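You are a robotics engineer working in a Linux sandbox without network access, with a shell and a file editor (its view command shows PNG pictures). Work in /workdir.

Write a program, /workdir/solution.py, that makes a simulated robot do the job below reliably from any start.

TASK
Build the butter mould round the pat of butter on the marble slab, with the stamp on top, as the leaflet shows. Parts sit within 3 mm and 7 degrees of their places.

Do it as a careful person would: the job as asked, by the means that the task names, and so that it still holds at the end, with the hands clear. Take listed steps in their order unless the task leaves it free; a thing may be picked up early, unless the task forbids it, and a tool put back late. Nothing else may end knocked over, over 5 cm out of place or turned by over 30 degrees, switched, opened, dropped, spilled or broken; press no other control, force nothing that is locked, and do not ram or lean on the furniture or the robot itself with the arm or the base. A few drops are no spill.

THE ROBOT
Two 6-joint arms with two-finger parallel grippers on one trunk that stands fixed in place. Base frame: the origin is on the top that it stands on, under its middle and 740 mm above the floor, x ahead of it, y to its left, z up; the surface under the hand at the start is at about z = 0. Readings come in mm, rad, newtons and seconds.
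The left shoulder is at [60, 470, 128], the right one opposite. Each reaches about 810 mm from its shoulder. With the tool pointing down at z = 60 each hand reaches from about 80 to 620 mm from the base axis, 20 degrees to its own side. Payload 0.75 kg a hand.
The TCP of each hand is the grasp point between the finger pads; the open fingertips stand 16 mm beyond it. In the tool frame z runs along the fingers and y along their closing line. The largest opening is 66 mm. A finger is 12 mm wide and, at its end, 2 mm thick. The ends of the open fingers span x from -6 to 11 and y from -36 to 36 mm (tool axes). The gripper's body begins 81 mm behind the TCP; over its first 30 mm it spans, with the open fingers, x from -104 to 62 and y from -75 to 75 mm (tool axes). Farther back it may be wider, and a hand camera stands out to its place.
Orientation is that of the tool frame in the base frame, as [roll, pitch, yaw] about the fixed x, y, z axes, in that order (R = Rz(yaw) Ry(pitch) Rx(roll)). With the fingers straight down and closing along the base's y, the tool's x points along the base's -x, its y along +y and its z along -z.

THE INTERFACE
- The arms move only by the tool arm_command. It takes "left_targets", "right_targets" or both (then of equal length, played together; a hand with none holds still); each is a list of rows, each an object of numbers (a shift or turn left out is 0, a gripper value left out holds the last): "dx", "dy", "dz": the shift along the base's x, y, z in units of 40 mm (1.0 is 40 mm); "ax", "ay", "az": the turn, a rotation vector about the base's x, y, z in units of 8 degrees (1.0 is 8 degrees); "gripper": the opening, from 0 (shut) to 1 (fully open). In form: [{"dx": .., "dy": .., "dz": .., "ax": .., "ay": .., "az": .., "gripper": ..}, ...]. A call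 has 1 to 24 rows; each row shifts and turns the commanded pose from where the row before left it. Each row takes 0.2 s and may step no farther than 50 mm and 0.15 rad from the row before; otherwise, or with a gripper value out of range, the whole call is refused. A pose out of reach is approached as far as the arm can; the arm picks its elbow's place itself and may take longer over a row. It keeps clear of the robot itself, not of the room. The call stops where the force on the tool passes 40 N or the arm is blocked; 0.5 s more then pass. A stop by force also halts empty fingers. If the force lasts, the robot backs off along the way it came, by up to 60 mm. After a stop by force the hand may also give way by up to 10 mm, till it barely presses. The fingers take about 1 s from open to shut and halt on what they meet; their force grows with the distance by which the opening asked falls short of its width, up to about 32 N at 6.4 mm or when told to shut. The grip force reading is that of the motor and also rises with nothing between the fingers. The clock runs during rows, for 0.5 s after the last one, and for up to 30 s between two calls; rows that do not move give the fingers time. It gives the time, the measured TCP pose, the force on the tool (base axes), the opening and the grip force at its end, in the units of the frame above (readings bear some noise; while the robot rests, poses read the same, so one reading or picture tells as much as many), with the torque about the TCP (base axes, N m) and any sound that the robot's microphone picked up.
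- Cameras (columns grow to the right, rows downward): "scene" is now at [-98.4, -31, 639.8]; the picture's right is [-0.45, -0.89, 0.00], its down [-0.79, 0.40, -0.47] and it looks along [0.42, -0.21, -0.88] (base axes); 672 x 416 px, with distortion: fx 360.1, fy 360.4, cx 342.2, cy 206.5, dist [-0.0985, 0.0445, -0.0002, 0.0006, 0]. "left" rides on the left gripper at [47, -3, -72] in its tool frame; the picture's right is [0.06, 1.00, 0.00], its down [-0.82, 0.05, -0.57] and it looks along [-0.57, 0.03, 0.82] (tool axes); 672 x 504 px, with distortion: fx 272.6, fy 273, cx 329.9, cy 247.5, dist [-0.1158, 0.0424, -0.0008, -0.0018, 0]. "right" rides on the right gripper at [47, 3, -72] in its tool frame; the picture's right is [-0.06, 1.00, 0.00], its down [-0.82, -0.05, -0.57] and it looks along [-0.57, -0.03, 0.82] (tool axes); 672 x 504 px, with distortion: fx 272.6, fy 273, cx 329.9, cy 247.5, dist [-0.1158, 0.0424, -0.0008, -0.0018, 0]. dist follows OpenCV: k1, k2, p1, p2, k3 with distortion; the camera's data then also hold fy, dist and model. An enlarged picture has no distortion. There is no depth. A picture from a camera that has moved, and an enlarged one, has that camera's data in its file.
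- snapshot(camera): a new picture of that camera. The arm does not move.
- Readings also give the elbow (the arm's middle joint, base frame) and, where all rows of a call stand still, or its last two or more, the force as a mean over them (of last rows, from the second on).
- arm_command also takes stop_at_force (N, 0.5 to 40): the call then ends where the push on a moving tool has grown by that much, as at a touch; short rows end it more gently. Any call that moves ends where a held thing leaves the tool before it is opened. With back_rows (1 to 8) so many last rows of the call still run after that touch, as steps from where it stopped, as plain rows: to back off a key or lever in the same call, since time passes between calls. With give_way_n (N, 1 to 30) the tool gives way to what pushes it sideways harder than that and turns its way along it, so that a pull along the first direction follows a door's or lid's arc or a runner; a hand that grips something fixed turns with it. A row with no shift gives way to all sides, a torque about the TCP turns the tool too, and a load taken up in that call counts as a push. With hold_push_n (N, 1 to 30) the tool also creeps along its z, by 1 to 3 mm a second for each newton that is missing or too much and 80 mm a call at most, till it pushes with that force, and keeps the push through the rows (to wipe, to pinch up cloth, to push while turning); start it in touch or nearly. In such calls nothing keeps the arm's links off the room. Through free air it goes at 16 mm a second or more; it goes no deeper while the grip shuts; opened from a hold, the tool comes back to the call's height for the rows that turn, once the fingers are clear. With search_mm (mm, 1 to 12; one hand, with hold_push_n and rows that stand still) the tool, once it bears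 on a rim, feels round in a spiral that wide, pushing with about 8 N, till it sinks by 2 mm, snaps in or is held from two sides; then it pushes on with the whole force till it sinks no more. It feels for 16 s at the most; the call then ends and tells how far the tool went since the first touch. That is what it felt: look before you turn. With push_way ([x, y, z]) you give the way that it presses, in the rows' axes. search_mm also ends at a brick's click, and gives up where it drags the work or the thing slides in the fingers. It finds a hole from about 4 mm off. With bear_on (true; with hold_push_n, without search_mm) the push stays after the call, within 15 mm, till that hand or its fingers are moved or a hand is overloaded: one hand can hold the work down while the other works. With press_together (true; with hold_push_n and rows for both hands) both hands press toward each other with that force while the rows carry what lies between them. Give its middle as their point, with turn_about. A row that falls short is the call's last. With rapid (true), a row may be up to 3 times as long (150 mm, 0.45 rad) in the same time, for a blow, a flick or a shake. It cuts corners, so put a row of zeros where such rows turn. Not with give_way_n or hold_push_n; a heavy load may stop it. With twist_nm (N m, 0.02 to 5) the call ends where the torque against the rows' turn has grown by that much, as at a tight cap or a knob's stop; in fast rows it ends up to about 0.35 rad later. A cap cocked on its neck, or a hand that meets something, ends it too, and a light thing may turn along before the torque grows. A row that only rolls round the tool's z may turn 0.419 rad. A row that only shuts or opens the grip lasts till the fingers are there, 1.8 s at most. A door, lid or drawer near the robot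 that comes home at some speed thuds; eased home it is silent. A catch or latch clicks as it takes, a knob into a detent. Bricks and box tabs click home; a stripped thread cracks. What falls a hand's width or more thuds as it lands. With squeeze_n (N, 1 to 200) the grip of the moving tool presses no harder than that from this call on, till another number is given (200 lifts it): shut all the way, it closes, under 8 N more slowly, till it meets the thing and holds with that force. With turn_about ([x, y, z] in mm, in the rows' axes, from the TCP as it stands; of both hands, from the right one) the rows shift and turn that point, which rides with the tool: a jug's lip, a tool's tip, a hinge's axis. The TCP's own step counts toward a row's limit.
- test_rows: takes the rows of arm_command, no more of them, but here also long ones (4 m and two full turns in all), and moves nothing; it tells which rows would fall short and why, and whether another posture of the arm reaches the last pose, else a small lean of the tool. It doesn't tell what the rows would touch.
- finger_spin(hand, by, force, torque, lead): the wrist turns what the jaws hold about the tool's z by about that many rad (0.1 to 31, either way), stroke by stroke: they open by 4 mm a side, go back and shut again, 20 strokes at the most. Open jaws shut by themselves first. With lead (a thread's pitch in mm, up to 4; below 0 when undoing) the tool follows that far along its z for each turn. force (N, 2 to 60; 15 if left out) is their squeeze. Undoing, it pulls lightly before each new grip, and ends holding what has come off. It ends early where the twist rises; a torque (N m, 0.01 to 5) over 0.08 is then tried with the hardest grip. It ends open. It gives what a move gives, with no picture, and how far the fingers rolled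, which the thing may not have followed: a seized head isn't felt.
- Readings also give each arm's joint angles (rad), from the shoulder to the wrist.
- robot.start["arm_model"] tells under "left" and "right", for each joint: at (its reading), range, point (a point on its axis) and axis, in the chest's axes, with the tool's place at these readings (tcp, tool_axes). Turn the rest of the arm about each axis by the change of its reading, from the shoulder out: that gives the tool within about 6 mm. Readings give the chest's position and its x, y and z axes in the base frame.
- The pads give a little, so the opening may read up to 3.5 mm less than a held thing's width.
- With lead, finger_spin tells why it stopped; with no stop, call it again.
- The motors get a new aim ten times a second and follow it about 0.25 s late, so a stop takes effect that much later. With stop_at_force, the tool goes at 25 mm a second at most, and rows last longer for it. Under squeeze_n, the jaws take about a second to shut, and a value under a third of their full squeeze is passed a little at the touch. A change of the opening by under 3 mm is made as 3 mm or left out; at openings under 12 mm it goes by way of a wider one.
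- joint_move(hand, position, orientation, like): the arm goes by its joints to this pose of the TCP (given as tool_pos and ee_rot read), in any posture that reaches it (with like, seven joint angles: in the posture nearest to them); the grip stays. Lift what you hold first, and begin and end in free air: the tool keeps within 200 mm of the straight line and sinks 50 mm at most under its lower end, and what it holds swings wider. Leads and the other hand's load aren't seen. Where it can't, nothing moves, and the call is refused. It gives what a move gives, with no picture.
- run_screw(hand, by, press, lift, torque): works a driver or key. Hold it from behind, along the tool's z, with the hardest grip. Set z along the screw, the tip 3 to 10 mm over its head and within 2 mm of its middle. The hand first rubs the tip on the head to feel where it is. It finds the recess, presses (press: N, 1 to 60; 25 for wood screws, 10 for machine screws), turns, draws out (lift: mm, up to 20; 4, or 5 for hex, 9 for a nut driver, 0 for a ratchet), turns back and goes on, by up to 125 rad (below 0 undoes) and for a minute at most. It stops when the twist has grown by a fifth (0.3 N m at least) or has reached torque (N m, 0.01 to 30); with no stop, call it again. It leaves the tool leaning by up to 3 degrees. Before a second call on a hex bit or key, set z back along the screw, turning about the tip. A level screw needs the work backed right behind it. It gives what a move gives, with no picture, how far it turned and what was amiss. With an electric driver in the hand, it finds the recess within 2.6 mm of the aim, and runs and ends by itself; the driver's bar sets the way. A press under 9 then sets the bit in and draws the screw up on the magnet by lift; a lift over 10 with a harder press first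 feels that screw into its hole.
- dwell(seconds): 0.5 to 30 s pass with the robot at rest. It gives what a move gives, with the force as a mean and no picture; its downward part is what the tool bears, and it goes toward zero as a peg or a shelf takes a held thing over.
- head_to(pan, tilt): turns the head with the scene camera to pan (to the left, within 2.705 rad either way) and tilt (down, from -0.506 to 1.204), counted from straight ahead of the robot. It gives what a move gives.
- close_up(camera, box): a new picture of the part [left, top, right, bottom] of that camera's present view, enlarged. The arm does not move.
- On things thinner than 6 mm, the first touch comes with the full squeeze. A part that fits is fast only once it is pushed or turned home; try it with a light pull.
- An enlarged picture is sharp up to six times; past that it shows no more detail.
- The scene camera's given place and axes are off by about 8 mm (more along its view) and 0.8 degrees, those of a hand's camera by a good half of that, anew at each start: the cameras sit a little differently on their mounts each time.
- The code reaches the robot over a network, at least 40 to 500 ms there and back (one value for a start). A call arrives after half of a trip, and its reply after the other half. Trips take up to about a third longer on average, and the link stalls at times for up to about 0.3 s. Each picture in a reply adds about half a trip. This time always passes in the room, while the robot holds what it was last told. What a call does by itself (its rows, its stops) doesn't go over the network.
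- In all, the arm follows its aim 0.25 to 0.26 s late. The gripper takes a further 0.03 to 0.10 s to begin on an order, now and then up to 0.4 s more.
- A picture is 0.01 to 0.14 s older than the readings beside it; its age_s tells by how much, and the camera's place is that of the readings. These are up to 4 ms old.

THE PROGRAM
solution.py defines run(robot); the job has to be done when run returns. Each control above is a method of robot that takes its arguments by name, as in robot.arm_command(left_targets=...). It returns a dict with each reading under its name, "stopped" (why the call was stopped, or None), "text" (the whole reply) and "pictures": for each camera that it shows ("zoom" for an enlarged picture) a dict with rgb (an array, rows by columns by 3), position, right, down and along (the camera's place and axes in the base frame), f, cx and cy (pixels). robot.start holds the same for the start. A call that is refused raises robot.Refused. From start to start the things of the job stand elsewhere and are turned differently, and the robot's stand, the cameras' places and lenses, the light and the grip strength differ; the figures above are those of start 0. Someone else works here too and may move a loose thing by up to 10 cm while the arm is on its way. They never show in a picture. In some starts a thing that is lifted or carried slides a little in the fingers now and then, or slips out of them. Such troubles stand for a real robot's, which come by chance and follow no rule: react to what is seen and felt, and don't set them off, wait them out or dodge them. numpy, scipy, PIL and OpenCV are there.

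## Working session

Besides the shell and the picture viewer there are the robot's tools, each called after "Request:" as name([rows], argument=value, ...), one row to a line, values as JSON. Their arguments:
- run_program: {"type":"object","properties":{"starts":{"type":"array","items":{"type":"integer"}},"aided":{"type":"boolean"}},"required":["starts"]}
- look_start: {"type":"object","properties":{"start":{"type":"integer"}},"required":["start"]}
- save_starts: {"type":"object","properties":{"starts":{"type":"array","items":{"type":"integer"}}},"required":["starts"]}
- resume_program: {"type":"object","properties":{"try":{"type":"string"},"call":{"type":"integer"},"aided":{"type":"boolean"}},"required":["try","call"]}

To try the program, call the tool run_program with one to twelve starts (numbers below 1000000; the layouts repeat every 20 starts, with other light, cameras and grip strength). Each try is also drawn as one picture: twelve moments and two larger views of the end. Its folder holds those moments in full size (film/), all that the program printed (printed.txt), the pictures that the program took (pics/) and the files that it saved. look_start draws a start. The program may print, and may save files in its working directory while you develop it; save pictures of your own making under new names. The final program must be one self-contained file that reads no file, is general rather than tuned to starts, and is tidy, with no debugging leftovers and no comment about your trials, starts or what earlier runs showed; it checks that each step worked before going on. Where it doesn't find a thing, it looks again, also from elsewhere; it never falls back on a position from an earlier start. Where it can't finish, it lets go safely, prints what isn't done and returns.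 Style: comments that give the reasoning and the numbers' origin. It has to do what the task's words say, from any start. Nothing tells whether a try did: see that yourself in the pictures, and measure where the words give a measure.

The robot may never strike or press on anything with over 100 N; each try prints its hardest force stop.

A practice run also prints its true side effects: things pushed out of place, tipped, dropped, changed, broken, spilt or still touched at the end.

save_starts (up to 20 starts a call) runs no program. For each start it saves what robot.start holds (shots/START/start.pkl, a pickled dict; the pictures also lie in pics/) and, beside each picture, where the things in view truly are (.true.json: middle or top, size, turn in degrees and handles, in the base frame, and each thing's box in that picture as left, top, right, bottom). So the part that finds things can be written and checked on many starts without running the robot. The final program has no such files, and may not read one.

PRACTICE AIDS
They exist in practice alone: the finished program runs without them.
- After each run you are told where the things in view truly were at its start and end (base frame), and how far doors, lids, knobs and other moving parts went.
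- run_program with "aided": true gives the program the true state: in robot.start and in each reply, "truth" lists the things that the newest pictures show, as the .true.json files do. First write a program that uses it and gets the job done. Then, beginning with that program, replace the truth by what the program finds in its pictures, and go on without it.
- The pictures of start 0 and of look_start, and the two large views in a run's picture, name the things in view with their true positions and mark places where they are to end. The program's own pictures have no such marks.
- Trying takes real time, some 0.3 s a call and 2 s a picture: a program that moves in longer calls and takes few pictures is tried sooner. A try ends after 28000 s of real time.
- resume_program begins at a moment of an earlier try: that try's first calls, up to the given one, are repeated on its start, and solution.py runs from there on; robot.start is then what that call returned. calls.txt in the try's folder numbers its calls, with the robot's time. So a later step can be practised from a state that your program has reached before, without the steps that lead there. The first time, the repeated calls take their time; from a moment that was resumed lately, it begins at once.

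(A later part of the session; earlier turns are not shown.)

```bash
cd /workdir; cat dev/h_plan.py dev/f_arm.py
```

```text
from g_world import *
# ======================================================================
# Planning: grips, clearances and ways
# ======================================================================


def gap(a, b, enough=40.0):
    """About how far apart two bodies are (never overrated by much); at most 'enough'."""
    for one, other in ((a, b), (b, a)):
        T = inv(other.place) @ one.place
        if np.linalg.norm(apply(T, one.shape.middle) - other.shape.middle) > a.shape.radius + b.shape.radius + enough:
            break
        points = apply(T, one.shape.wire)
        corners = other.shape.corners
        points = points[np.all((points > corners.min(0) - enough) & (points < corners.max(0) + enough), 1)]
        if len(points):
            heights = points @ other.shape.planes[:, :3].T + other.shape.planes[:, 3]
            enough = min(enough, np.maximum.reduceat(heights, other.shape.firsts, axis=1).min())
    return enough


def clearance(movers, obstacles):
    """The least gap between these bodies and the obstacles or the table."""
    least = min(apply(m.place, m.shape.corners)[:, 2].min() for m in movers)
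    for mover, obstacle in itertools.product(movers, obstacles):
        least = gap(mover, obstacle, min(least, 40.0))
    return least


def hand_at(T, opening):
    """The palm and the two fingers of a hand at T."""
    return [Body("palm", PALM, T)] + [Body("finger", FINGERS[s], T @ flat(0, s * opening / 2)) for s in (-1, 1)]


def backed(T, distance):
    """A hand's pose, moved as nearly upward as its fingers allow: square to their closing line."""
    return flat(*distance * unit((0, 0, 1) - T[2, 1] * T[:3, 1])) @ T


def height_over(thing, T):
    """How far a hand at T has to be backed for its fingertips to be clear of the thing between them."""
    return next((d for d in range(0, 80, 2) if min(gap(f, thing) for f in hand_at(backed(T, d), 0)[1:]) > 0), 80)


# A way to hold a kind of thing: the tool's poses in the thing's frame, the width between the fingers and
# their opening before, the squeeze (N), and a cost for being second best.
Hold = namedtuple("Hold", "grips width opening squeeze cost", defaults=(200, 0))


def from_above(height, yaws, most_tilt=48):
    """Grips on a thing's upright axis, closing along these yaws and tilted about the closing line (degrees)."""
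    return [flat(0, 0, height, yaw * DEG) @ DOWN @ pose(turn=(0, tilt * DEG, 0)) @ inv(PINCH)
            for yaw in yaws for tilt in range(-most_tilt, most_tilt + 1, 6)]


# The fingertips stand 7.6 mm beyond the pinch.  On a long side they stay 4 mm above the pat's top, on
# an end 8 mm.  Soft food dents from about 7 N, and the pat weighs little over 1 N.
HOLDS = {SIDE: Hold(from_above(58, (0, 180)), 11, 30),
         END: Hold(from_above(52, (90, 270)), 8, 28),
         PAT: Hold(from_above(19, (0, 180)), 45, 66, squeeze=4),
         STAMP_SHAPE: Hold(from_above(44, range(0, 360, 30)), 27, 52)}


def spare_holds(shape):
    """Ways to take a part that has fallen over: a box across any width that the fingers span, from all round."""
    if shape is STAMP_SHAPE:
        return [HOLDS[shape]._replace(grips=from_above(46, range(0, 360, 30), 84))]
    size, eye, holds = np.ptp(shape.corners, axis=0), np.eye(3), []
    tips = np.array([(x, 0, 15.6) for x in (-1.4, 8.3)])
    # The fingertips stop short of the face that it lies on; by more, or off the middle, only where they must.
    for axis, short, aside in itertools.product(np.flatnonzero(size < 63), (1.2, 4.5), (0, -0.25, 0.25)):
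        grips = []
        for closing, angle in itertools.product((eye[axis], -eye[axis]), np.arange(0, 360, 7.5) * DEG):
            way = np.cos(angle) * eye[axis - 1] + np.sin(angle) * eye[axis - 2]
            T = pose(shape.middle + aside * size[0] * eye[0] * (axis != 0))
            T[:3, :3] = np.c_[np.cross(closing, way), closing, way]
            T = T @ inv(PINCH)
            beyond = (apply(T, tips) - shape.middle) * np.sign(way) - (size / 2 - short)
            grips.append(T @ flat(0, 0, -np.max(np.maximum(beyond, 0) / np.maximum(np.abs(way), 0.1))))
        opening = min(size[axis] + 20, FULL_OPENING)
        holds.append(Hold(grips, size[axis], opening, HOLDS[shape].squeeze, 1 + 2 * (short > 2) + 3 * (aside != 0)))
    return holds


SPARE_HOLDS = {shape: spare_holds(shape) for shape in HOLDS}
ABOVE = 40.0        # how far a thing is lifted straight out of its place, or comes straight down into it
SPOT = Shape([prism([(65, 0), (65, 60)], ROBOT)])       # room to put any part down in
# One move: the arm takes the thing with this grip and brings it to the goal, which is final if 'direct'.
Plan = namedtuple("Plan", "cost arm thing hold grip goal direct", defaults=(None, False))


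def strain(arm, T, margin=0.0):
    """How awkward a pose is for the arm: near a joint's limit, or tilted; infinite if out of reach."""
    tilt = np.arccos(np.clip(-T[2, 2], -1, 1))
    if tilt > 62 * DEG + 4 * margin:
        return np.inf
    q = arm.angles(T)
    room = np.minimum(q - LOWEST, HIGHEST - q)
    return np.inf if room.min() < -margin else float(np.sum(np.exp(-room / 0.2)) + (tilt / (43 * DEG)) ** 2)


def crowding(world, plan, T, opening, margin=0.0):
    """The cost of the hand's nearness to other things, with its part at T; infinite if it would touch."""
    palm, *fingers = hand_at(T @ plan.grip, opening)
    others = world.besides(plan.thing)
    room = min(clearance([palm], others + [Body("part", plan.thing.shape, T)]) - 8, 4 * clearance(fingers, others) - 2)
    return np.inf if room < -margin else 2 * np.exp(-room / 6)


def takings(world, thing, holds, start):
    """The ways to take hold of a thing at 'start', as plans without a goal."""
    for arm, hold in itertools.product(world.arms, holds):
        for grip in hold.grips:
            T = start @ grip
            cost = hold.cost + strain(arm, T) if abs(T[2, 1]) < 0.75 else np.inf
            if np.isfinite(cost) and arm.reaches(backed(T, ABOVE)):
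                yield Plan(cost, arm, thing, hold, grip)


def moves(world, thing, goals, passes, start=None, spare=False):
    """The ways for either arm to take the thing to one of the goals, the easiest first.

    'passes' are the poses, in a goal's frame, that it goes through on its way in.  It is taken at
    'start'; without that, where it now is, and a thing in the hand keeps its grip.  Only its proper
    hold can bring it into the mould; a 'spare' one serves for putting it down elsewhere.
    """
    holder, proper = next((a for a in world.arms if a.load is thing and start is None), None), HOLDS[thing.shape]
    start = thing.T if start is None else start
    if holder:      # a grip comes out a few degrees off its plan, so there is a margin
        options = [Plan(0, holder, thing, holder.hold, inv(thing.T) @ holder.hand.T)] * (spare or holder.hold is proper)
    else:
        options = takings(world, thing, [proper] + SPARE_HOLDS[thing.shape] * spare, start)
    margin, queue, count = 0.07 if holder else 0, [], itertools.count()
    # Each check only adds cost, so the slow ones are made only for what is the best so far.
    for plan in options:
        if (goals[0] @ plan.grip)[2, 2] < -0.2:
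            heapq.heappush(queue, (plan.cost, next(count), plan, False))
    while queue:
        cost, _, plan, checked = heapq.heappop(queue)
        if checked:
            yield plan._replace(cost=cost)
        elif plan.goal is None:
            cost += 0 if holder else crowding(world, plan, start, plan.hold.opening)
            for goal in goals if np.isfinite(cost) else []:
                more = 2 * strain(plan.arm, goal @ plan.grip, margin)
                if np.isfinite(more):
                    heapq.heappush(queue, (cost + more, next(count), plan._replace(goal=goal), False))
        elif all(np.isfinite(strain(plan.arm, P @ plan.grip, margin + 0.04)) for P in passes(plan.goal)):
            cost += crowding(world, plan, plan.goal, min(plan.hold.width + 10, FULL_OPENING), 6 * bool(holder))
            if np.isfinite(cost):
                heapq.heappush(queue, (cost, next(count), plan, True))


def plan_move(world, thing, goals, passes, start=None):
    """The easiest move to one of the goals in the mould; None if there is none."""
    plan = next(moves(world, thing, goals, lambda goal: [goal @ P for P in passes], start), None)
    return plan and plan._replace(direct=True)


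def free_spots(world, thing):
    """Places to put a part down for a while, those that both arms reach first."""
    spots = [flat(x, y) for x in range(140, 380, 40) for y in range(-200, 201, 40)]
    room = [clearance([Body("spot", SPOT, raised(T, 20))], world.besides(thing)) for T in spots]
    spots = [T for T, r in zip(spots, room) if r > min(5, max(room) - 1)]
    return sorted(spots, key=lambda T: np.hypot(T[0, 3] - 220, T[1, 3]))[:10]


def plan_relay(world, thing, goals, passes, start=None, on_end=True):
    """The first move for a thing that no arm can take to its goal in one: to a stop from which the way goes on.

    It is stood upright there.  A long part that lies flat is too long to be turned upright about its
    length, so it is first stood on end.  Without any way on, the easiest stop has to do.
    """
    shape, spots = thing.shape, free_spots(world, thing)
    if thing is world.pat and not any(map(world.over_slab, world.sides + world.ends + [world.stamp])):
        spots = [world.slab.T @ flat(x, 0, 24) for x in (0, -40, 40)]       # food belongs on the slab
    stances, fallback = [HERE], None
    if on_end and shape in (SIDE, PAT):
        stances += [pose((0, 0, np.ptp(shape.corners[:, 0]) / 2), (0, s * np.pi / 2, 0)) @ pose(-shape.middle) for s in (-1, 1)]
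    for stance in stances:
        stops = [spot @ flat(0, 0, 0, yaw) @ stance for spot in spots for yaw in np.arange(0, 360, 30) * DEG]
        tried, options = set(), []
        for first in moves(world, thing, stops, lambda stop: [raised(stop, ABOVE)], start, spare=True):
            fallback = fallback or first
            if id(first.goal) not in tried:
                tried.add(id(first.goal))
                second = plan_move(world, thing, goals, passes, first.goal)
                if second is None and stance is not HERE:
                    second = plan_relay(world, thing, goals, passes, first.goal, on_end=False)
                options += [first._replace(cost=first.cost + second.cost)] if second else []
            if len(options) >= (20 if stance is HERE else 4) or len(tried) >= (120 if stance is HERE else 16):
                break
        if options:
            return min(options, key=lambda plan: plan.cost)
        if fallback:
            return fallback._replace(cost=fallback.cost + 20)
    return None


def route(world, arm, T, opening):
    """Joint readings by which the hand, with its load, gets to T well clear of everything."""
    other = next(a for a in world.arms if a is not arm)
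    obstacles = world.besides(arm.load) + other.bodies

    def room(q):
        hand = arm.true_pose(q)
        movers = hand_at(hand, opening)
        if arm.load is not None:
            movers.append(Body("load", arm.load.shape, hand @ inv(arm.hand.T) @ arm.load.T))
        return clearance(movers, obstacles)

    def detour(q, rise, pull):
        hand = arm.true_pose(q)
        inward = unit(arm.joints.shoulder[:2] - hand[:2, 3])
        return np.clip(arm.angles(flat(*pull * inward, rise) @ hand), LOWEST, HIGHEST)

    start, end = arm.q, arm.angles(T)
    ends = [(arm.true_pose(q), room(q)) for q in (start, end)]
    best = (-np.inf, None)
    for rise, pull, lead in itertools.product((0, 30, 60, 100), (0, 40, 100), (0.12, 0)):
        stations = [detour(start + s * (end - start), rise, pull) for s in (lead, 1 - lead)] + [end]
        spare = np.inf
        for a, b in zip([start] + stations, stations):
            for q in np.linspace(a, b, int(np.abs(b - a) @ (25, 25, 20, 10, 10, 5)) + 2)[1:]:
                # On the way the hand may be 2 cm off; near either end it is known as well as it is there.
                need = min([28] + [0.8 * r + 0.1 * np.linalg.norm(offset(E, arm.true_pose(q)) * (1, 1, 1, 100, 100, 100))
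                                   for E, r in ends])
                spare = min(spare, room(q) - need)
            if spare < best[0]:
                break
        best = max(best, (spare, stations), key=lambda b: b[0])
        if spare > 0:
            break
    DEBUG.say("route", rise, pull, lead, round(best[0], 1), [round(r) for _, r in ends])
    if best[0] < -12 or ends[1][1] < 0:
        raise Setback(f"no clear way for the {arm.name} arm")
    return best[1]
from e_find import *
# ======================================================================
# Moving an arm
# ======================================================================
DOWN = np.diag([-1.0, 1, -1, 1])        # fingers down, the camera behind them on the -x side
FULL_OPENING = 66.0
# The ranges of the robot's arm model in the angles of Joints, less about 6 degrees for the errors of
# the readings.  The elbow stays 28 degrees short of straight, and the wrist off its straight pose.
LOWEST = np.array([-2.9, -1.4, 0.49, -2.0, 0.3, -2.85])
HIGHEST = np.array([2.9, 1.32, 2.75, 2.0, 2.09, 2.85])
# Turning a joint back costs a jump of the command by twice its play: not worth it for less than this.
WORTH_TURNING = np.array([1.0, 4.0, 1.5, 2.0, 2.0, 2.5]) / 1000
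LIMB = Shape([box((0, 300), span(70), span(76), ROBOT)])


class Setback(Exception):
    """A step didn't go as meant; the job looks at the table again and goes on from what it finds."""


def camera_pose(picture):
    T = pose(picture["position"])
    T[:3, :3] = Rotation.from_matrix(np.c_[picture["right"], picture["down"], picture["along"]]).as_matrix()
    return T


class Arm:
    """An arm, with what has been learnt of its errors.

    skew: offsets of the six joints and of the shoulder's place, between readings and pictures.
    sag, play: a joint rests at its command + sag - play * (the way it last went).
    """

    def __init__(self, robot, name):
        self.robot, self.name = robot, name
        self.joints = Joints(robot.start["arm_model"][name], np.array(robot.start["chest position"]))
        self.skew = np.zeros(9)
        self.skew_doubt = np.diag(np.r_[np.array([1, 1, 1, 2.5, 2.5, 2.5]) * DEG, 10, 10, 3] ** 2)
        self.lag = np.c_[np.zeros(6), np.array([2.5, 13, 4, 3, 4, 2.5]) / 1000]       # sag and play
        self.lag_doubt = np.array([np.diag([0.03, 0.3 * p]) ** 2 for p in self.lag[:, 1]])
        self.way = np.zeros(6)
        self.hand = Body(name + " hand", PALM)
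        self.fingers = [Body(name + " finger", FINGERS[s], parent=self.hand) for s in (-1, 1)]
        self.limbs = [Body(name + " limb", LIMB) for _ in range(2)]
        self.bodies = [self.hand] + self.fingers + self.limbs
        self.load, self.hold, self.troubles = None, None, 0      # what it holds, how, and the setbacks with it
        self.seen = self.located = False        # whether pictures have shown the hand, and its camera's mount
        self.take(robot.start)
        mount = inv(self.read) @ camera_pose(robot.start["pictures"][name])
        self.camera = Body(name + " camera", parent=self.hand, mount=mount)
        self.command, self.wanted, self.last_seen = self.read, self.hand.T, self.q

    @property
    def slipped(self):
        """The fingers have shut on where the load was; its width reads up to 3.5 mm low."""
        return self.load is not None and self.width < max(3, self.hold.width - 15)

    def true_pose(self, q):
        return flat(*self.skew[6:]) @ self.joints.tool(q + self.skew[:6])

    def angles(self, T):
        """The readings at which the hand truly is at T."""
        return self.joints.solve(flat(*-self.skew[6:]) @ T) - self.skew[:6]

    def reaches(self, T):
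        q = self.angles(T)
        return bool(np.all((q > LOWEST) & (q < HIGHEST)) and q[2] + self.skew[2] > 0.3)

    def take(self, reply):
        """Bring the model of the arm, and of what it holds, up to these readings."""
        self.read = pose(reply[self.name + "_tool_pos"])
        self.read[:3, :3] = Rotation.from_euler("xyz", reply[self.name + "_ee_rot"]).as_matrix()
        self.q, self.width = self.joints.solve(self.read), reply[self.name + "_width"]
        before, self.hand.T = self.hand.T, self.true_pose(self.q)
        if self.load is not None:
            self.load.T = self.hand.T @ inv(before) @ self.load.T
        for side, finger in zip((-1, 1), self.fingers):
            finger.mount = flat(0, side * self.width / 2)
        elbow = self.joints.frames(self.q)[0]
        self.limbs[0].T = elbow @ turn_about(1, -self.q[2]) @ flat(-self.joints.upper, 0)
        self.limbs[1].T = elbow

    def skew_slopes(self):
        """How the hand's pose depends on the skew, which gets less sure the farther the arm has gone."""
        gone = min(1.0, 0.06 + np.linalg.norm(self.q - self.last_seen))
        doubt = self.skew_doubt + np.diag(np.r_[np.full(6, 0.007), np.full(3, 1.5)] ** 2) * gone
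        T = self.true_pose(self.q)
        J = [offset(T, self.true_pose(self.q + 1e-4 * e)) / 1e-4 for e in np.eye(6)]
        return np.c_[np.array(J).T, np.vstack([T[:3, :3].T, np.zeros((3, 3))])], doubt

    def tie(self, slack=1.0):
        """Where the readings put the hand; most of the doubt is a turn about the wrist."""
        J, doubt = self.skew_slopes()
        wrist = flat(0, 0, -self.joints.hand)
        spread = 1.5 * slack * np.sqrt(np.diag(twist_map(wrist) @ J @ doubt @ J.T @ twist_map(wrist).T))
        return Tie(self.hand, self.true_pose(self.q), spread[:3], spread[3:] / DEG, about=wrist)

    def learn(self, noise):
        """Take in the hand's pose as pictures have just shown it, with this covariance (a Kalman step)."""
        J, doubt = self.skew_slopes()
        gain = doubt @ J.T @ np.linalg.inv(J @ doubt @ J.T + noise)
        self.skew_doubt = doubt - gain @ J @ doubt
        # The fit has weighed the readings already, so the skew takes up the whole difference.
        gain = doubt @ J.T @ np.linalg.inv(J @ doubt @ J.T)
        for _ in range(3):
            self.skew = self.skew + gain @ offset(self.true_pose(self.q), self.hand.T)
        self.last_seen, self.seen = self.q, True

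    def learn_lag(self, before, command, travel):
        """Take in where each joint has come to rest against its command (a Kalman step for each).

        The sag wanders as the command travels (mm), most in the elbow, and changes with the posture.
        """
        wander = np.array([2, 2.5, 4, 1.5, 3, 2]) / 1000 * min(1, 0.4 + travel / 60)
        self.lag_doubt[:, 0, 0] += wander ** 2 + 0.012 ** 2 * min(np.linalg.norm(self.q - before), 1) ** 2
        for j in range(6):
            h = np.array([1, -self.way[j]])
            miss = self.q[j] - command[j] - h @ self.lag[j]
            # A joint that stood still tells something only if it should have moved.
            if (self.q[j] - before[j]) * self.way[j] > 0.001 or miss * self.way[j] < 0:
                gain = self.lag_doubt[j] @ h / (h @ self.lag_doubt[j] @ h + 0.002 ** 2)
                self.lag[j] += gain * miss
                self.lag_doubt[j] -= np.outer(gain, h @ self.lag_doubt[j])
        self.lag[:, 1] = np.clip(self.lag[:, 1], 0.001, 0.03)

    def rows_to(self, T):
        """The rows, each within the robot's limits, that take the command on to T."""
        step = np.r_[T[:3, 3] - self.command[:3, 3], turn_of(T @ inv(self.command))]
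        n = int(max(np.linalg.norm(step[:3]) / 48, np.linalg.norm(step[3:]) / 0.145)) + 1
        self.command = T
        values = step / n / np.repeat((40, 8 * DEG), 3)
        return [dict(zip(("dx", "dy", "dz", "ax", "ay", "az"), map(float, values)))] * n

    def send(self, rows, **options):
        for first in range(0, len(rows), 24):
            reply = self.robot.arm_command(**{self.name + "_targets": rows[first:first + 24]}, **options)
            self.take(reply)
            trouble = reply["stopped"] or next((key for key in reply if "out of reach" in key), None)
            if self.slipped:
                trouble = trouble or "its fingers are empty"
            if trouble:
                # The robot now commands the pose that it has got to.
                self.command, self.wanted = self.read, self.hand.T
                self.lag[:, 0], self.lag_doubt[:, 0, 0] = 0, 0.02 ** 2
                raise Setback(f"the {self.name} arm stopped: {trouble}")

    def follow(self, path, touching=False, rest=0, **options):
        """Go through a list of joint readings, one a row, the first being where the way starts.

        Each joint's command leads by its play, so that it arrives in spite of its friction.
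        """
        rows, before, turned, travel = [], self.q, path[0].copy(), 0
        for k, q in enumerate(path[1:], 1):
            ahead = path[min(k + 3, len(path) - 1)]
            moves = ((ahead - turned) * self.way > 0) | (np.abs(ahead - turned) > WORTH_TURNING)
            self.way[moves], turned[moves] = np.sign(ahead - turned)[moves], ahead[moves]
            command = q - self.lag[:, 0] + self.lag[:, 1] * self.way
            T = self.joints.tool(command)
            travel += np.linalg.norm((T - self.command)[:3, 3])
            rows += self.rows_to(T)
        self.send(rows + [{}] * rest, **options)
        self.wanted = self.true_pose(path[-1])
        if not touching:
            self.learn_lag(before, command, travel)

    def move(self, T, speed=40.0, touching=False, **options):
        """Take the hand straight to T at up to this speed (mm/s); it ends slowly, as that scatters less.

        In touch with something the way starts at the last aim, so that the push is kept.
        """
        start = self.wanted if touching else self.hand.T
        step = offset(start, T)
        length = max(np.linalg.norm(step[:3]), 200 * np.linalg.norm(step[3:]), 0.01)
        left = [0.0]
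        while left[-1] < length:
            left.append(left[-1] + min(0.2 * speed, 0.5 + 0.8 * left[-1]))
        path = [self.angles(blend(T, start, d / left[-1])) for d in reversed(left)]
        self.follow(path if touching else [self.q] + path[1:], touching, **options)

    def swing(self, stations):
        """Go by the joints through the given readings, starting and ending softly."""
        marks = np.array([self.q] + list(stations))
        fine = np.vstack([np.linspace(a, b, 20, endpoint=False) for a, b in zip(marks, marks[1:])] + [marks[-1]])
        tools = [self.joints.tool(q) for q in fine]
        steps = np.array([offset(a, b) for a, b in zip(tools, tools[1:])])
        # A row takes 0.2 s: at most 200 mm/s and 0.65 rad/s.
        effort = np.r_[0, np.cumsum(np.maximum(np.linalg.norm(steps[:, :3], axis=1) / 40,
                                               np.linalg.norm(steps[:, 3:], axis=1) / 0.13) + 1e-6)]
        pace = np.r_[0.2, 0.5, 0.8, np.ones(max(0, int(np.ceil(effort[-1] - 3)))), 0.7, 0.45, 0.25, 0.1]
        at = np.r_[0, np.cumsum(pace)] / pace.sum() * effort[-1]
        self.follow(list(np.array([np.interp(at, effort, fine[:, j]) for j in range(6)]).T), rest=1)

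    def ease(self):
        """Take the joints' commands to where they rest, so that the hand doesn't spring when it comes free."""
        self.way, self.wanted = np.zeros(6), self.hand.T
        self.send(self.rows_to(self.joints.tool(self.q - self.lag[:, 0])) + [{}])

    def grip(self, opening, **options):
        self.send([{"gripper": float(np.clip(opening / FULL_OPENING, 0, 1))}, {}], **options)
```

```bash
cd /workdir; cat dev/a_geom.py dev/b_shapes.py dev/d_kin.py dev/devbug.py dev/rec.py
```

```text
import contextlib
import heapq
import itertools
from collections import namedtuple

import cv2
import numpy as np
from scipy.ndimage import gaussian_filter1d
from scipy.spatial import ConvexHull
from scipy.spatial.transform import Rotation

# ======================================================================
# Poses: 4 x 4 matrices, in mm and rad
# ======================================================================
DEG = np.pi / 180


def pose(shift=(0, 0, 0), turn=(0, 0, 0)):
    """A pose from a place and a rotation vector."""
    T = np.eye(4)
    T[:3, :3] = Rotation.from_rotvec(turn).as_matrix()
    T[:3, 3] = shift
    return T


def flat(x, y, z=0.0, yaw=0.0):
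    return pose((x, y, z), (0, 0, yaw))


def inv(T):
    out = np.eye(4)
    out[:3, :3] = T[:3, :3].T
    out[:3, 3] = -T[:3, :3].T @ T[:3, 3]
    return out


def apply(T, points):
    return np.asarray(points, float) @ T[:3, :3].T + T[:3, 3]


def turn_of(T):
    return Rotation.from_matrix(T[:3, :3]).as_rotvec()


def yaw_of(T):
    return np.arctan2(T[1, 0], T[0, 0])


def offset(A, B):
    """B as seen from A: shift and rotation vector, in A's axes."""
    D = inv(A) @ B
    return np.r_[D[:3, 3], turn_of(D)]


def raised(T, dz):
    return flat(0, 0, dz) @ T


def blend(A, B, s):
    """The pose a fraction s along the straight way from A to B."""
    d = offset(A, B)
    return A @ pose(d[:3] * s, d[3:] * s)


def unit(v):
    return v / np.maximum(np.linalg.norm(v, axis=-1, keepdims=True), 1e-9)


def wrap(angle):
    return (angle + np.pi) % (2 * np.pi) - np.pi
from a_geom import *
# ======================================================================
# The shapes of the things and of the hand
# ======================================================================
# Each material's tint (see tint()) less the table's, so that a camera's cast and brightness cancel.
TABLE, MARBLE, GROOVE, WOOD, STAMP, BUTTER, BLOCK, ROBOT, DISH, PAPER = range(10)
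TINTS = np.array([(0, 0, 0), (0.18, 0.115, 0.10), (0.19, 0.13, -0.22), (0.39, 0.44, -0.05), (0.48, 0.45, -0.15),
                  (0.27, 0.61, 0.06), (0.08, 0.075, -0.26), (0.15, 0.10, -0.36), (0.19, 0.15, 0.03),
                  (0.20, 0.17, 0.03)])


class Solid:
    """A convex piece of a shape: it hides what lies behind it, and the hand must keep off it."""

    def __init__(self, corners, colour):
        self.corners = np.array(corners, float)
        self.colour = colour
        hull = ConvexHull(self.corners)
        self.planes = np.unique(hull.equations.round(6), axis=0)
        # Points at most 7 mm apart along its edges, which are where two unlike faces meet.
        ridges = {tuple(sorted(np.delete(hull.simplices[f], k))) for f, row in enumerate(hull.neighbors)
                  for k, g in enumerate(row) if not np.allclose(hull.equations[f], hull.equations[g], atol=1e-6)}
        self.wire = np.vstack([np.linspace(a, b, int(np.linalg.norm(b - a) / 7) + 2)
                               for a, b in self.corners[sorted(ridges)]])


def box(xs, ys, zs, colour):
    return Solid(list(itertools.product(xs, ys, zs)), colour)


def prism(rings, colour, sides=12):
    """A round solid about z through the given (radius, height) rings."""
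    a = np.arange(sides) * 2 * np.pi / sides
    return Solid([(r * np.cos(t), r * np.sin(t), z) for r, z in rings for t in a], colour)


def edge(a, b, n1, n2, radius=0.0, marked=False):
    """A straight edge from a to b between faces with outward normals n1 and n2.

    It is rounded by radius.  A plain edge shows only as an outline; a marked one divides two
    colours and so shows from everywhere.
    """
    return np.r_[a, b, n1, n2, radius, marked]


def box_edges(xs, ys, zs, radius):
    limits, eye, out = np.array([xs, ys, zs], float), np.eye(3), []
    for k in range(3):
        i, j = (k + 1) % 3, (k + 2) % 3
        for si, sj in itertools.product((0, 1), repeat=2):
            corner = limits[i, si] * eye[i] + limits[j, sj] * eye[j]
            out.append(edge(corner + (limits[k, 0] + radius + 0.5) * eye[k],
                            corner + (limits[k, 1] - radius - 0.5) * eye[k],
                            (2 * si - 1) * eye[i], (2 * sj - 1) * eye[j], radius))
    return out


class Shape:
    def __init__(self, solids, edges=(), colour=ROBOT):
        self.solids, self.colour = solids, colour
        self.edges = np.array(edges, float).reshape(-1, 14)
        self.corners = np.vstack([s.corners for s in solids])
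        self.planes = np.vstack([s.planes for s in solids])
        self.firsts = np.cumsum([0] + [len(s.planes) for s in solids[:-1]])
        self.wire = np.unique(np.vstack([s.wire for s in solids]).round(3), axis=0)
        self.middle = (self.corners.min(0) + self.corners.max(0)) / 2
        self.radius = np.linalg.norm(self.corners - self.middle, axis=1).max()


def span(length):
    return -length / 2, length / 2


def plain_shape(size, radius, colour):
    limits = span(size[0]), span(size[1]), (0, size[2])
    return Shape([box(*limits, colour)], box_edges(*limits, radius), colour)


def slab_shape(length=180, width=130, top=24, radius=3.0, g_len=130, g_wide=11.6, g_y=30.5):
    solids = [box(span(length), span(width), (0, top), MARBLE)]
    # The lower edges fade into their shadow, and a groove's outer wall may gleam: leave those out.
    edges = [e for e in box_edges(span(length), span(width), (0, top), radius) if e[5] > 0]
    x = g_len / 2
    for y in (-g_y, g_y):
        solids.append(box((-x, x), (y - g_wide / 2, y + g_wide / 2), (top - 0.3, top + 0.02), GROOVE))
        for s in (-1, 1):
            rim = y + s * g_wide / 2
            edges.append(edge((1 - x, rim, top), (x - 1, rim, top), (0, 0, 1), (0, -s, 0), 0, s * y < 0))
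            edges.append(edge((s * x, y - 4.5, top), (s * x, y + 4.5, top), (0, 0, 1), (-s, 0, 0), 0, True))
    return Shape(solids, edges, MARBLE)


def side_shape(length=128, thick=11, top=62, radius=1.0, n_x=45, n_wide=11.6, n_deep=4):
    """The notches are in the +y face."""
    xs, ys, zs = span(length), span(thick), (0, top)
    floor, a, b = thick / 2 - n_deep, n_x - n_wide / 2, n_x + n_wide / 2
    solids = [box(xs, (ys[0], floor), zs, WOOD)]
    solids += [box(part, (floor, ys[1]), zs, WOOD) for part in ((xs[0], -b), (-a, a), (b, xs[1]))]
    return Shape(solids, box_edges(xs, ys, zs, radius), WOOD)


def side_marks():
    """What tells a long side's faces, top and foot apart: rows of a point, the way across the mark, its face.

    The oval of the brand sits above the middle, and the notches run from the top to 10 mm short of the foot.
    """
    marks = [(28.7 * np.cos(a), -5.5, 38 + 9.1 * np.sin(a), np.cos(a) / 3, 0, np.sin(a), 0, -1, 0)
             for a in np.arange(0, 360, 10) * DEG]
    for x, wall in itertools.product((-45, 45), (-1, 1)):
        marks += [(x + 4.5 * wall, 5.5, z, 1, 0, 0, 0, 1, 0) for z in (14, 22, 30, 38, 46, 54, 56, 58, 60)]
        marks += [(x + 5.8 * wall, y, 62, 1, 0, 0, 0, 0, 1) for y in (2.6, 3.2, 3.8, 4.4)]
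    return np.array(marks)


def stamp_shape(length=80, width=48, plate=12, radius=1.5, knob=13.5, neck=7.5, chin=36, top=56, crown=4.0):
    limits = span(length), span(width), (0, plate)
    solids = [box(*limits, STAMP), prism([(neck, plate), (neck, chin)], STAMP),
              prism([(knob - 3, chin), (knob, chin + 3), (knob, top - crown), (knob - crown, top)], STAMP)]
    edges = box_edges(*limits, radius)
    for angle in np.arange(0, 360, 24) * DEG:       # the knob's rounded rim, in short straight pieces
        out, along = pose(turn=(0, 0, angle))[:3, :2].T
        middle = knob * out + (0, 0, top)
        edges.append(edge(middle - 2 * along, middle + 2 * along, out, (0, 0, 1), crown))
    return Shape(solids, edges, STAMP)


def finger_shape(side, near=8.25, far=-1.42, tip=15.6, y_in=-0.1, y_out=2.45,
                 knee_x=20.2, knee_y=23.8, root_x=-26.7, root_y=6.4):
    """One finger, from the middle of its own side of the opening; side is the sign of its y."""
    m = np.array([1, side, 1])
    blade = [(x, y, tip) for x in (far, near) for y in (y_in, y_out)]
    blade += [(knee_x, 5.2, -40), (knee_x, knee_y, -40), (root_x, root_y, -60), (root_x, 28, -60)]
    solids = [Solid(np.array(blade) * m, ROBOT),
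              box((-26, 25), (5 * side, 29 * side), (-81, -44), ROBOT)]
    edges = []
    for a, b, out in (((near, y_out, tip), (knee_x, knee_y, -40), (1, 1, 0.6)),
                      ((far, y_in, tip), (root_x, root_y, -60), (-0.2, -1, 0)),
                      ((near, y_in, tip), (far, y_in, tip), (0, -1, 0))):
        a, b = np.array(a) * m, np.array(b) * m
        edges.append(edge(a + 0.06 * (b - a), a + 0.8 * (b - a), unit(np.array(out) * m), unit(np.array(out) * m), 0, True))
    return Shape(solids, edges, ROBOT)


def palm_shape():
    return Shape([box((-28, 30), span(146), (-112, -72), ROBOT),
                  box((-38, 36), span(64), (-225, -112), ROBOT),
                  box((34, 62), span(22), (-92, -68), ROBOT),
                  box((-104, -52), span(46), (-125, -76), ROBOT),
                  box((-56, -28), span(30), (-128, -104), ROBOT)])


def post_shape():
    """The robot's own mast: a foot at the origin, and a pole that leans back to the head."""
    pole = [(x + dx, dy, z) for x, z in ((-4, 95), (-140, 560)) for dx in span(36) for dy in span(36)]
    return Shape([prism([(47, 0), (47, 45)], ROBOT), box(span(58), span(58), (45, 105), ROBOT), Solid(pole, ROBOT)])


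def leaflet_shape():
    """A card 420 x 300 mm that leans back on its prop; its face looks along -y."""
    corners = [(x, y, z) for x in span(420) for y, z in ((-96.5, 0), (96.5, 0), (44.5, 265))]
    edges = [edge((-205, -96.5, 0), (205, -96.5, 0), (0, -0.88, 0.47), (0, -1, 0), 0, True)]
    edges += [edge((s * 210, -94, 5), (s * 210, -49.5, 88), (0, -0.88, 0.47), (s, 0, 0), 0, True) for s in (-1, 1)]
    return Shape([Solid(corners, PAPER)], edges, PAPER)


SLAB, SIDE, SIDE_MARKS, STAMP_SHAPE = slab_shape(), side_shape(), side_marks(), stamp_shape()
END = plain_shape((8, 56.4, 66), 1.0, WOOD)
PAT = plain_shape((75.8, 44.9, 35.9), 4.0, BUTTER)
SIDE_BLOCK, END_BLOCK = plain_shape((90, 100, 20), 2.0, BLOCK), plain_shape((110, 50, 20), 2.0, BLOCK)
DISH_SHAPE = Shape([box(span(125), span(95), (0, 4), DISH)]
                   + [box((s * 57, s * 62.5), span(80), (0, 12), DISH) for s in (-1, 1)]
                   + [box(span(110), (s * 42, s * 47.5), (0, 12), DISH) for s in (-1, 1)])
PALM, POST, LEAFLET = palm_shape(), post_shape(), leaflet_shape()
FINGERS = {side: finger_shape(side) for side in (-1, 1)}
from c_fit import *
# ======================================================================
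# The arm's joints
# ======================================================================
ALONG_X = pose(turn=(0, -np.pi / 2, 0)) @ np.diag([-1.0, 1, -1, 1])     # the tool, stretched out along +x


def turn_about(axis, angle):
    c, s, T = np.cos(angle), np.sin(angle), np.eye(4)
    i, j = (axis + 1) % 3, (axis + 2) % 3
    T[i, i], T[i, j], T[j, i], T[j, j] = c, -s, s, c
    return T


class Joints:
    """Waist, upper arm (from upright), elbow (from straight), and the roll, pitch and roll of the wrist."""

    def __init__(self, model, chest):
        points = np.array(model["point"], float)
        self.shoulder = points[1] + chest
        self.upper = np.linalg.norm(points[3] - points[1])
        self.fore = np.linalg.norm(points[5] - points[3])
        self.hand = np.linalg.norm(np.array(model["tcp"]) - points[5])

    def frames(self, q):
        """The poses of the elbow, the wrist and the tool."""
        T = flat(*self.shoulder) @ turn_about(2, q[0]) @ turn_about(1, q[1] - np.pi / 2)
        elbow = T @ flat(self.upper, 0) @ turn_about(1, q[2])
        wrist = elbow @ flat(self.fore, 0) @ turn_about(0, q[3]) @ turn_about(1, q[4]) @ turn_about(0, q[5])
        return elbow, wrist, wrist @ flat(self.hand, 0) @ ALONG_X

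    def tool(self, q):
        return self.frames(q)[2]

    def solve(self, T):
        """The joint angles for a tool pose, elbow up; the elbow comes out straight if it is too far."""
        d = T[:3, 3] - self.hand * T[:3, 2] - self.shoulder
        far = np.linalg.norm(d)
        bend = min(1.0, (far ** 2 - self.upper ** 2 - self.fore ** 2) / (2 * self.upper * self.fore))
        waist, elbow = np.arctan2(d[1], d[0]), np.arccos(bend)
        upper = np.arccos(d[2] / far) - np.arctan2(self.fore * np.sin(elbow), self.upper + self.fore * bend)
        W = (turn_about(2, waist) @ turn_about(1, upper + elbow - np.pi / 2)).T @ T @ ALONG_X.T
        return np.array([waist, upper, elbow, np.arctan2(W[1, 0], -W[2, 0]), np.arccos(np.clip(W[0, 0], -1, 1)),
                         np.arctan2(W[0, 1], W[0, 2])])
"""Development only."""
import numpy as np, cv2, time, os
np.set_printoptions(precision=2,suppress=True,linewidth=200)
class Debug:
    n=0; robot=None; save=True; out='.'
    f=None
    def say(s,*a):
        s.f=s.f or open(s.out+'/log.txt','w')
        print(f'[{getattr(s.robot,"n",0)}]',*a,file=s.f,flush=True)
    def pic(s,fit,tag):
        from dbg import draw; from mont import mont
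        if s.save:
            s.n+=1; mont([draw(fit,v) for v in fit.views],min(3,len(fit.views)),f'{s.out}/dbg_{getattr(s.robot,"n",0):03d}_{s.n:03d}_{tag}.jpg')
    def fit(s,fit):
        s.say('fit',' '.join(f'{b.name}{fit.support(b,None,1.0)}' for b in fit.targets)); s.pic(fit,'fit'); s.truth()
    def look(s,w,arm,fit,views,near,absent):
        from a_geom import offset
        d=offset(arm.true_pose(arm.q),arm.hand.T)*[1,1,1,57.3,57.3,57.3]
        s.say('  look',arm.name,'surprise',d,' '.join(f'{b.name.split()[-1]}:%d/%d,%d/%d'%(fit.support(b,views[0],.5)+fit.support(b,views[1],.5)) for b in near if fit.support(b)[1]),'ABSENT' if absent else '',*[b.name for b in absent]); s.pic(fit,'look'); s.truth()
    def force(s,arm): return np.array(s.robot.last[arm.name+'_force'])
    prev={}
    def truth(s):
        tr=s.robot.truth or []
        for t in tr:
            c=np.array(t['centre'],float); old=s.prev.setdefault(t['name'],[])
            if not any(np.linalg.norm(c-o[0])<8 and abs(t.get('tilt',0)-o[1])<10 for o in old[-3:]):
                old.append((c,t.get('tilt',0))); s.say('      TRUTH',t['name'],t['centre'],'yaw',t.get('yaw'),'tilt',t.get('tilt'))
DEBUG=Debug()
"""Development only: record the calls of a run, and replay them."""
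import pickle, zlib, time, numpy as np, cv2
class Rec:
    def __init__(s,robot): s._r=robot; s.start=robot.start; s.Refused=robot.Refused; s.f=open('rec.pkl','wb'); pickle.dump(('start',{},robot.start),s.f); s.n=0; s.last=robot.start; s.truth=robot.start.get('truth')
    def __getattr__(s,name):
        def call(**kw):
            r=getattr(s._r,name)(**kw); s.n+=1
            if r.get('truth'): s.truth=r['truth']
            pickle.dump((name,kw,r),s.f); s.f.flush()
            if 't' in r: s.last=r
            return r
        return call
def load(path):
    f=open(path,'rb'); out=[]
    while True:
        try: out.append(pickle.load(f))
        except (EOFError,pickle.UnpicklingError): return out
class End(BaseException): pass
class Replay:
    class Refused(Exception): pass
    def __init__(s,path,stop=None): s.L=load(path); s.start=s.L[0][2]; s.n=0; s.last=s.start; s.stop=stop or len(s.L)-1; s.truth=s.start.get('truth')
    def __getattr__(s,name):
        def call(**kw):
            if s.n>=s.stop: raise End('end of record')
            s.n+=1; n,k,r=s.L[s.n]
            if n!=name: raise End(f'diverged at {s.n}: {n} vs {name}')
            if 't' in r: s.last=r
            return r
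        return call
```

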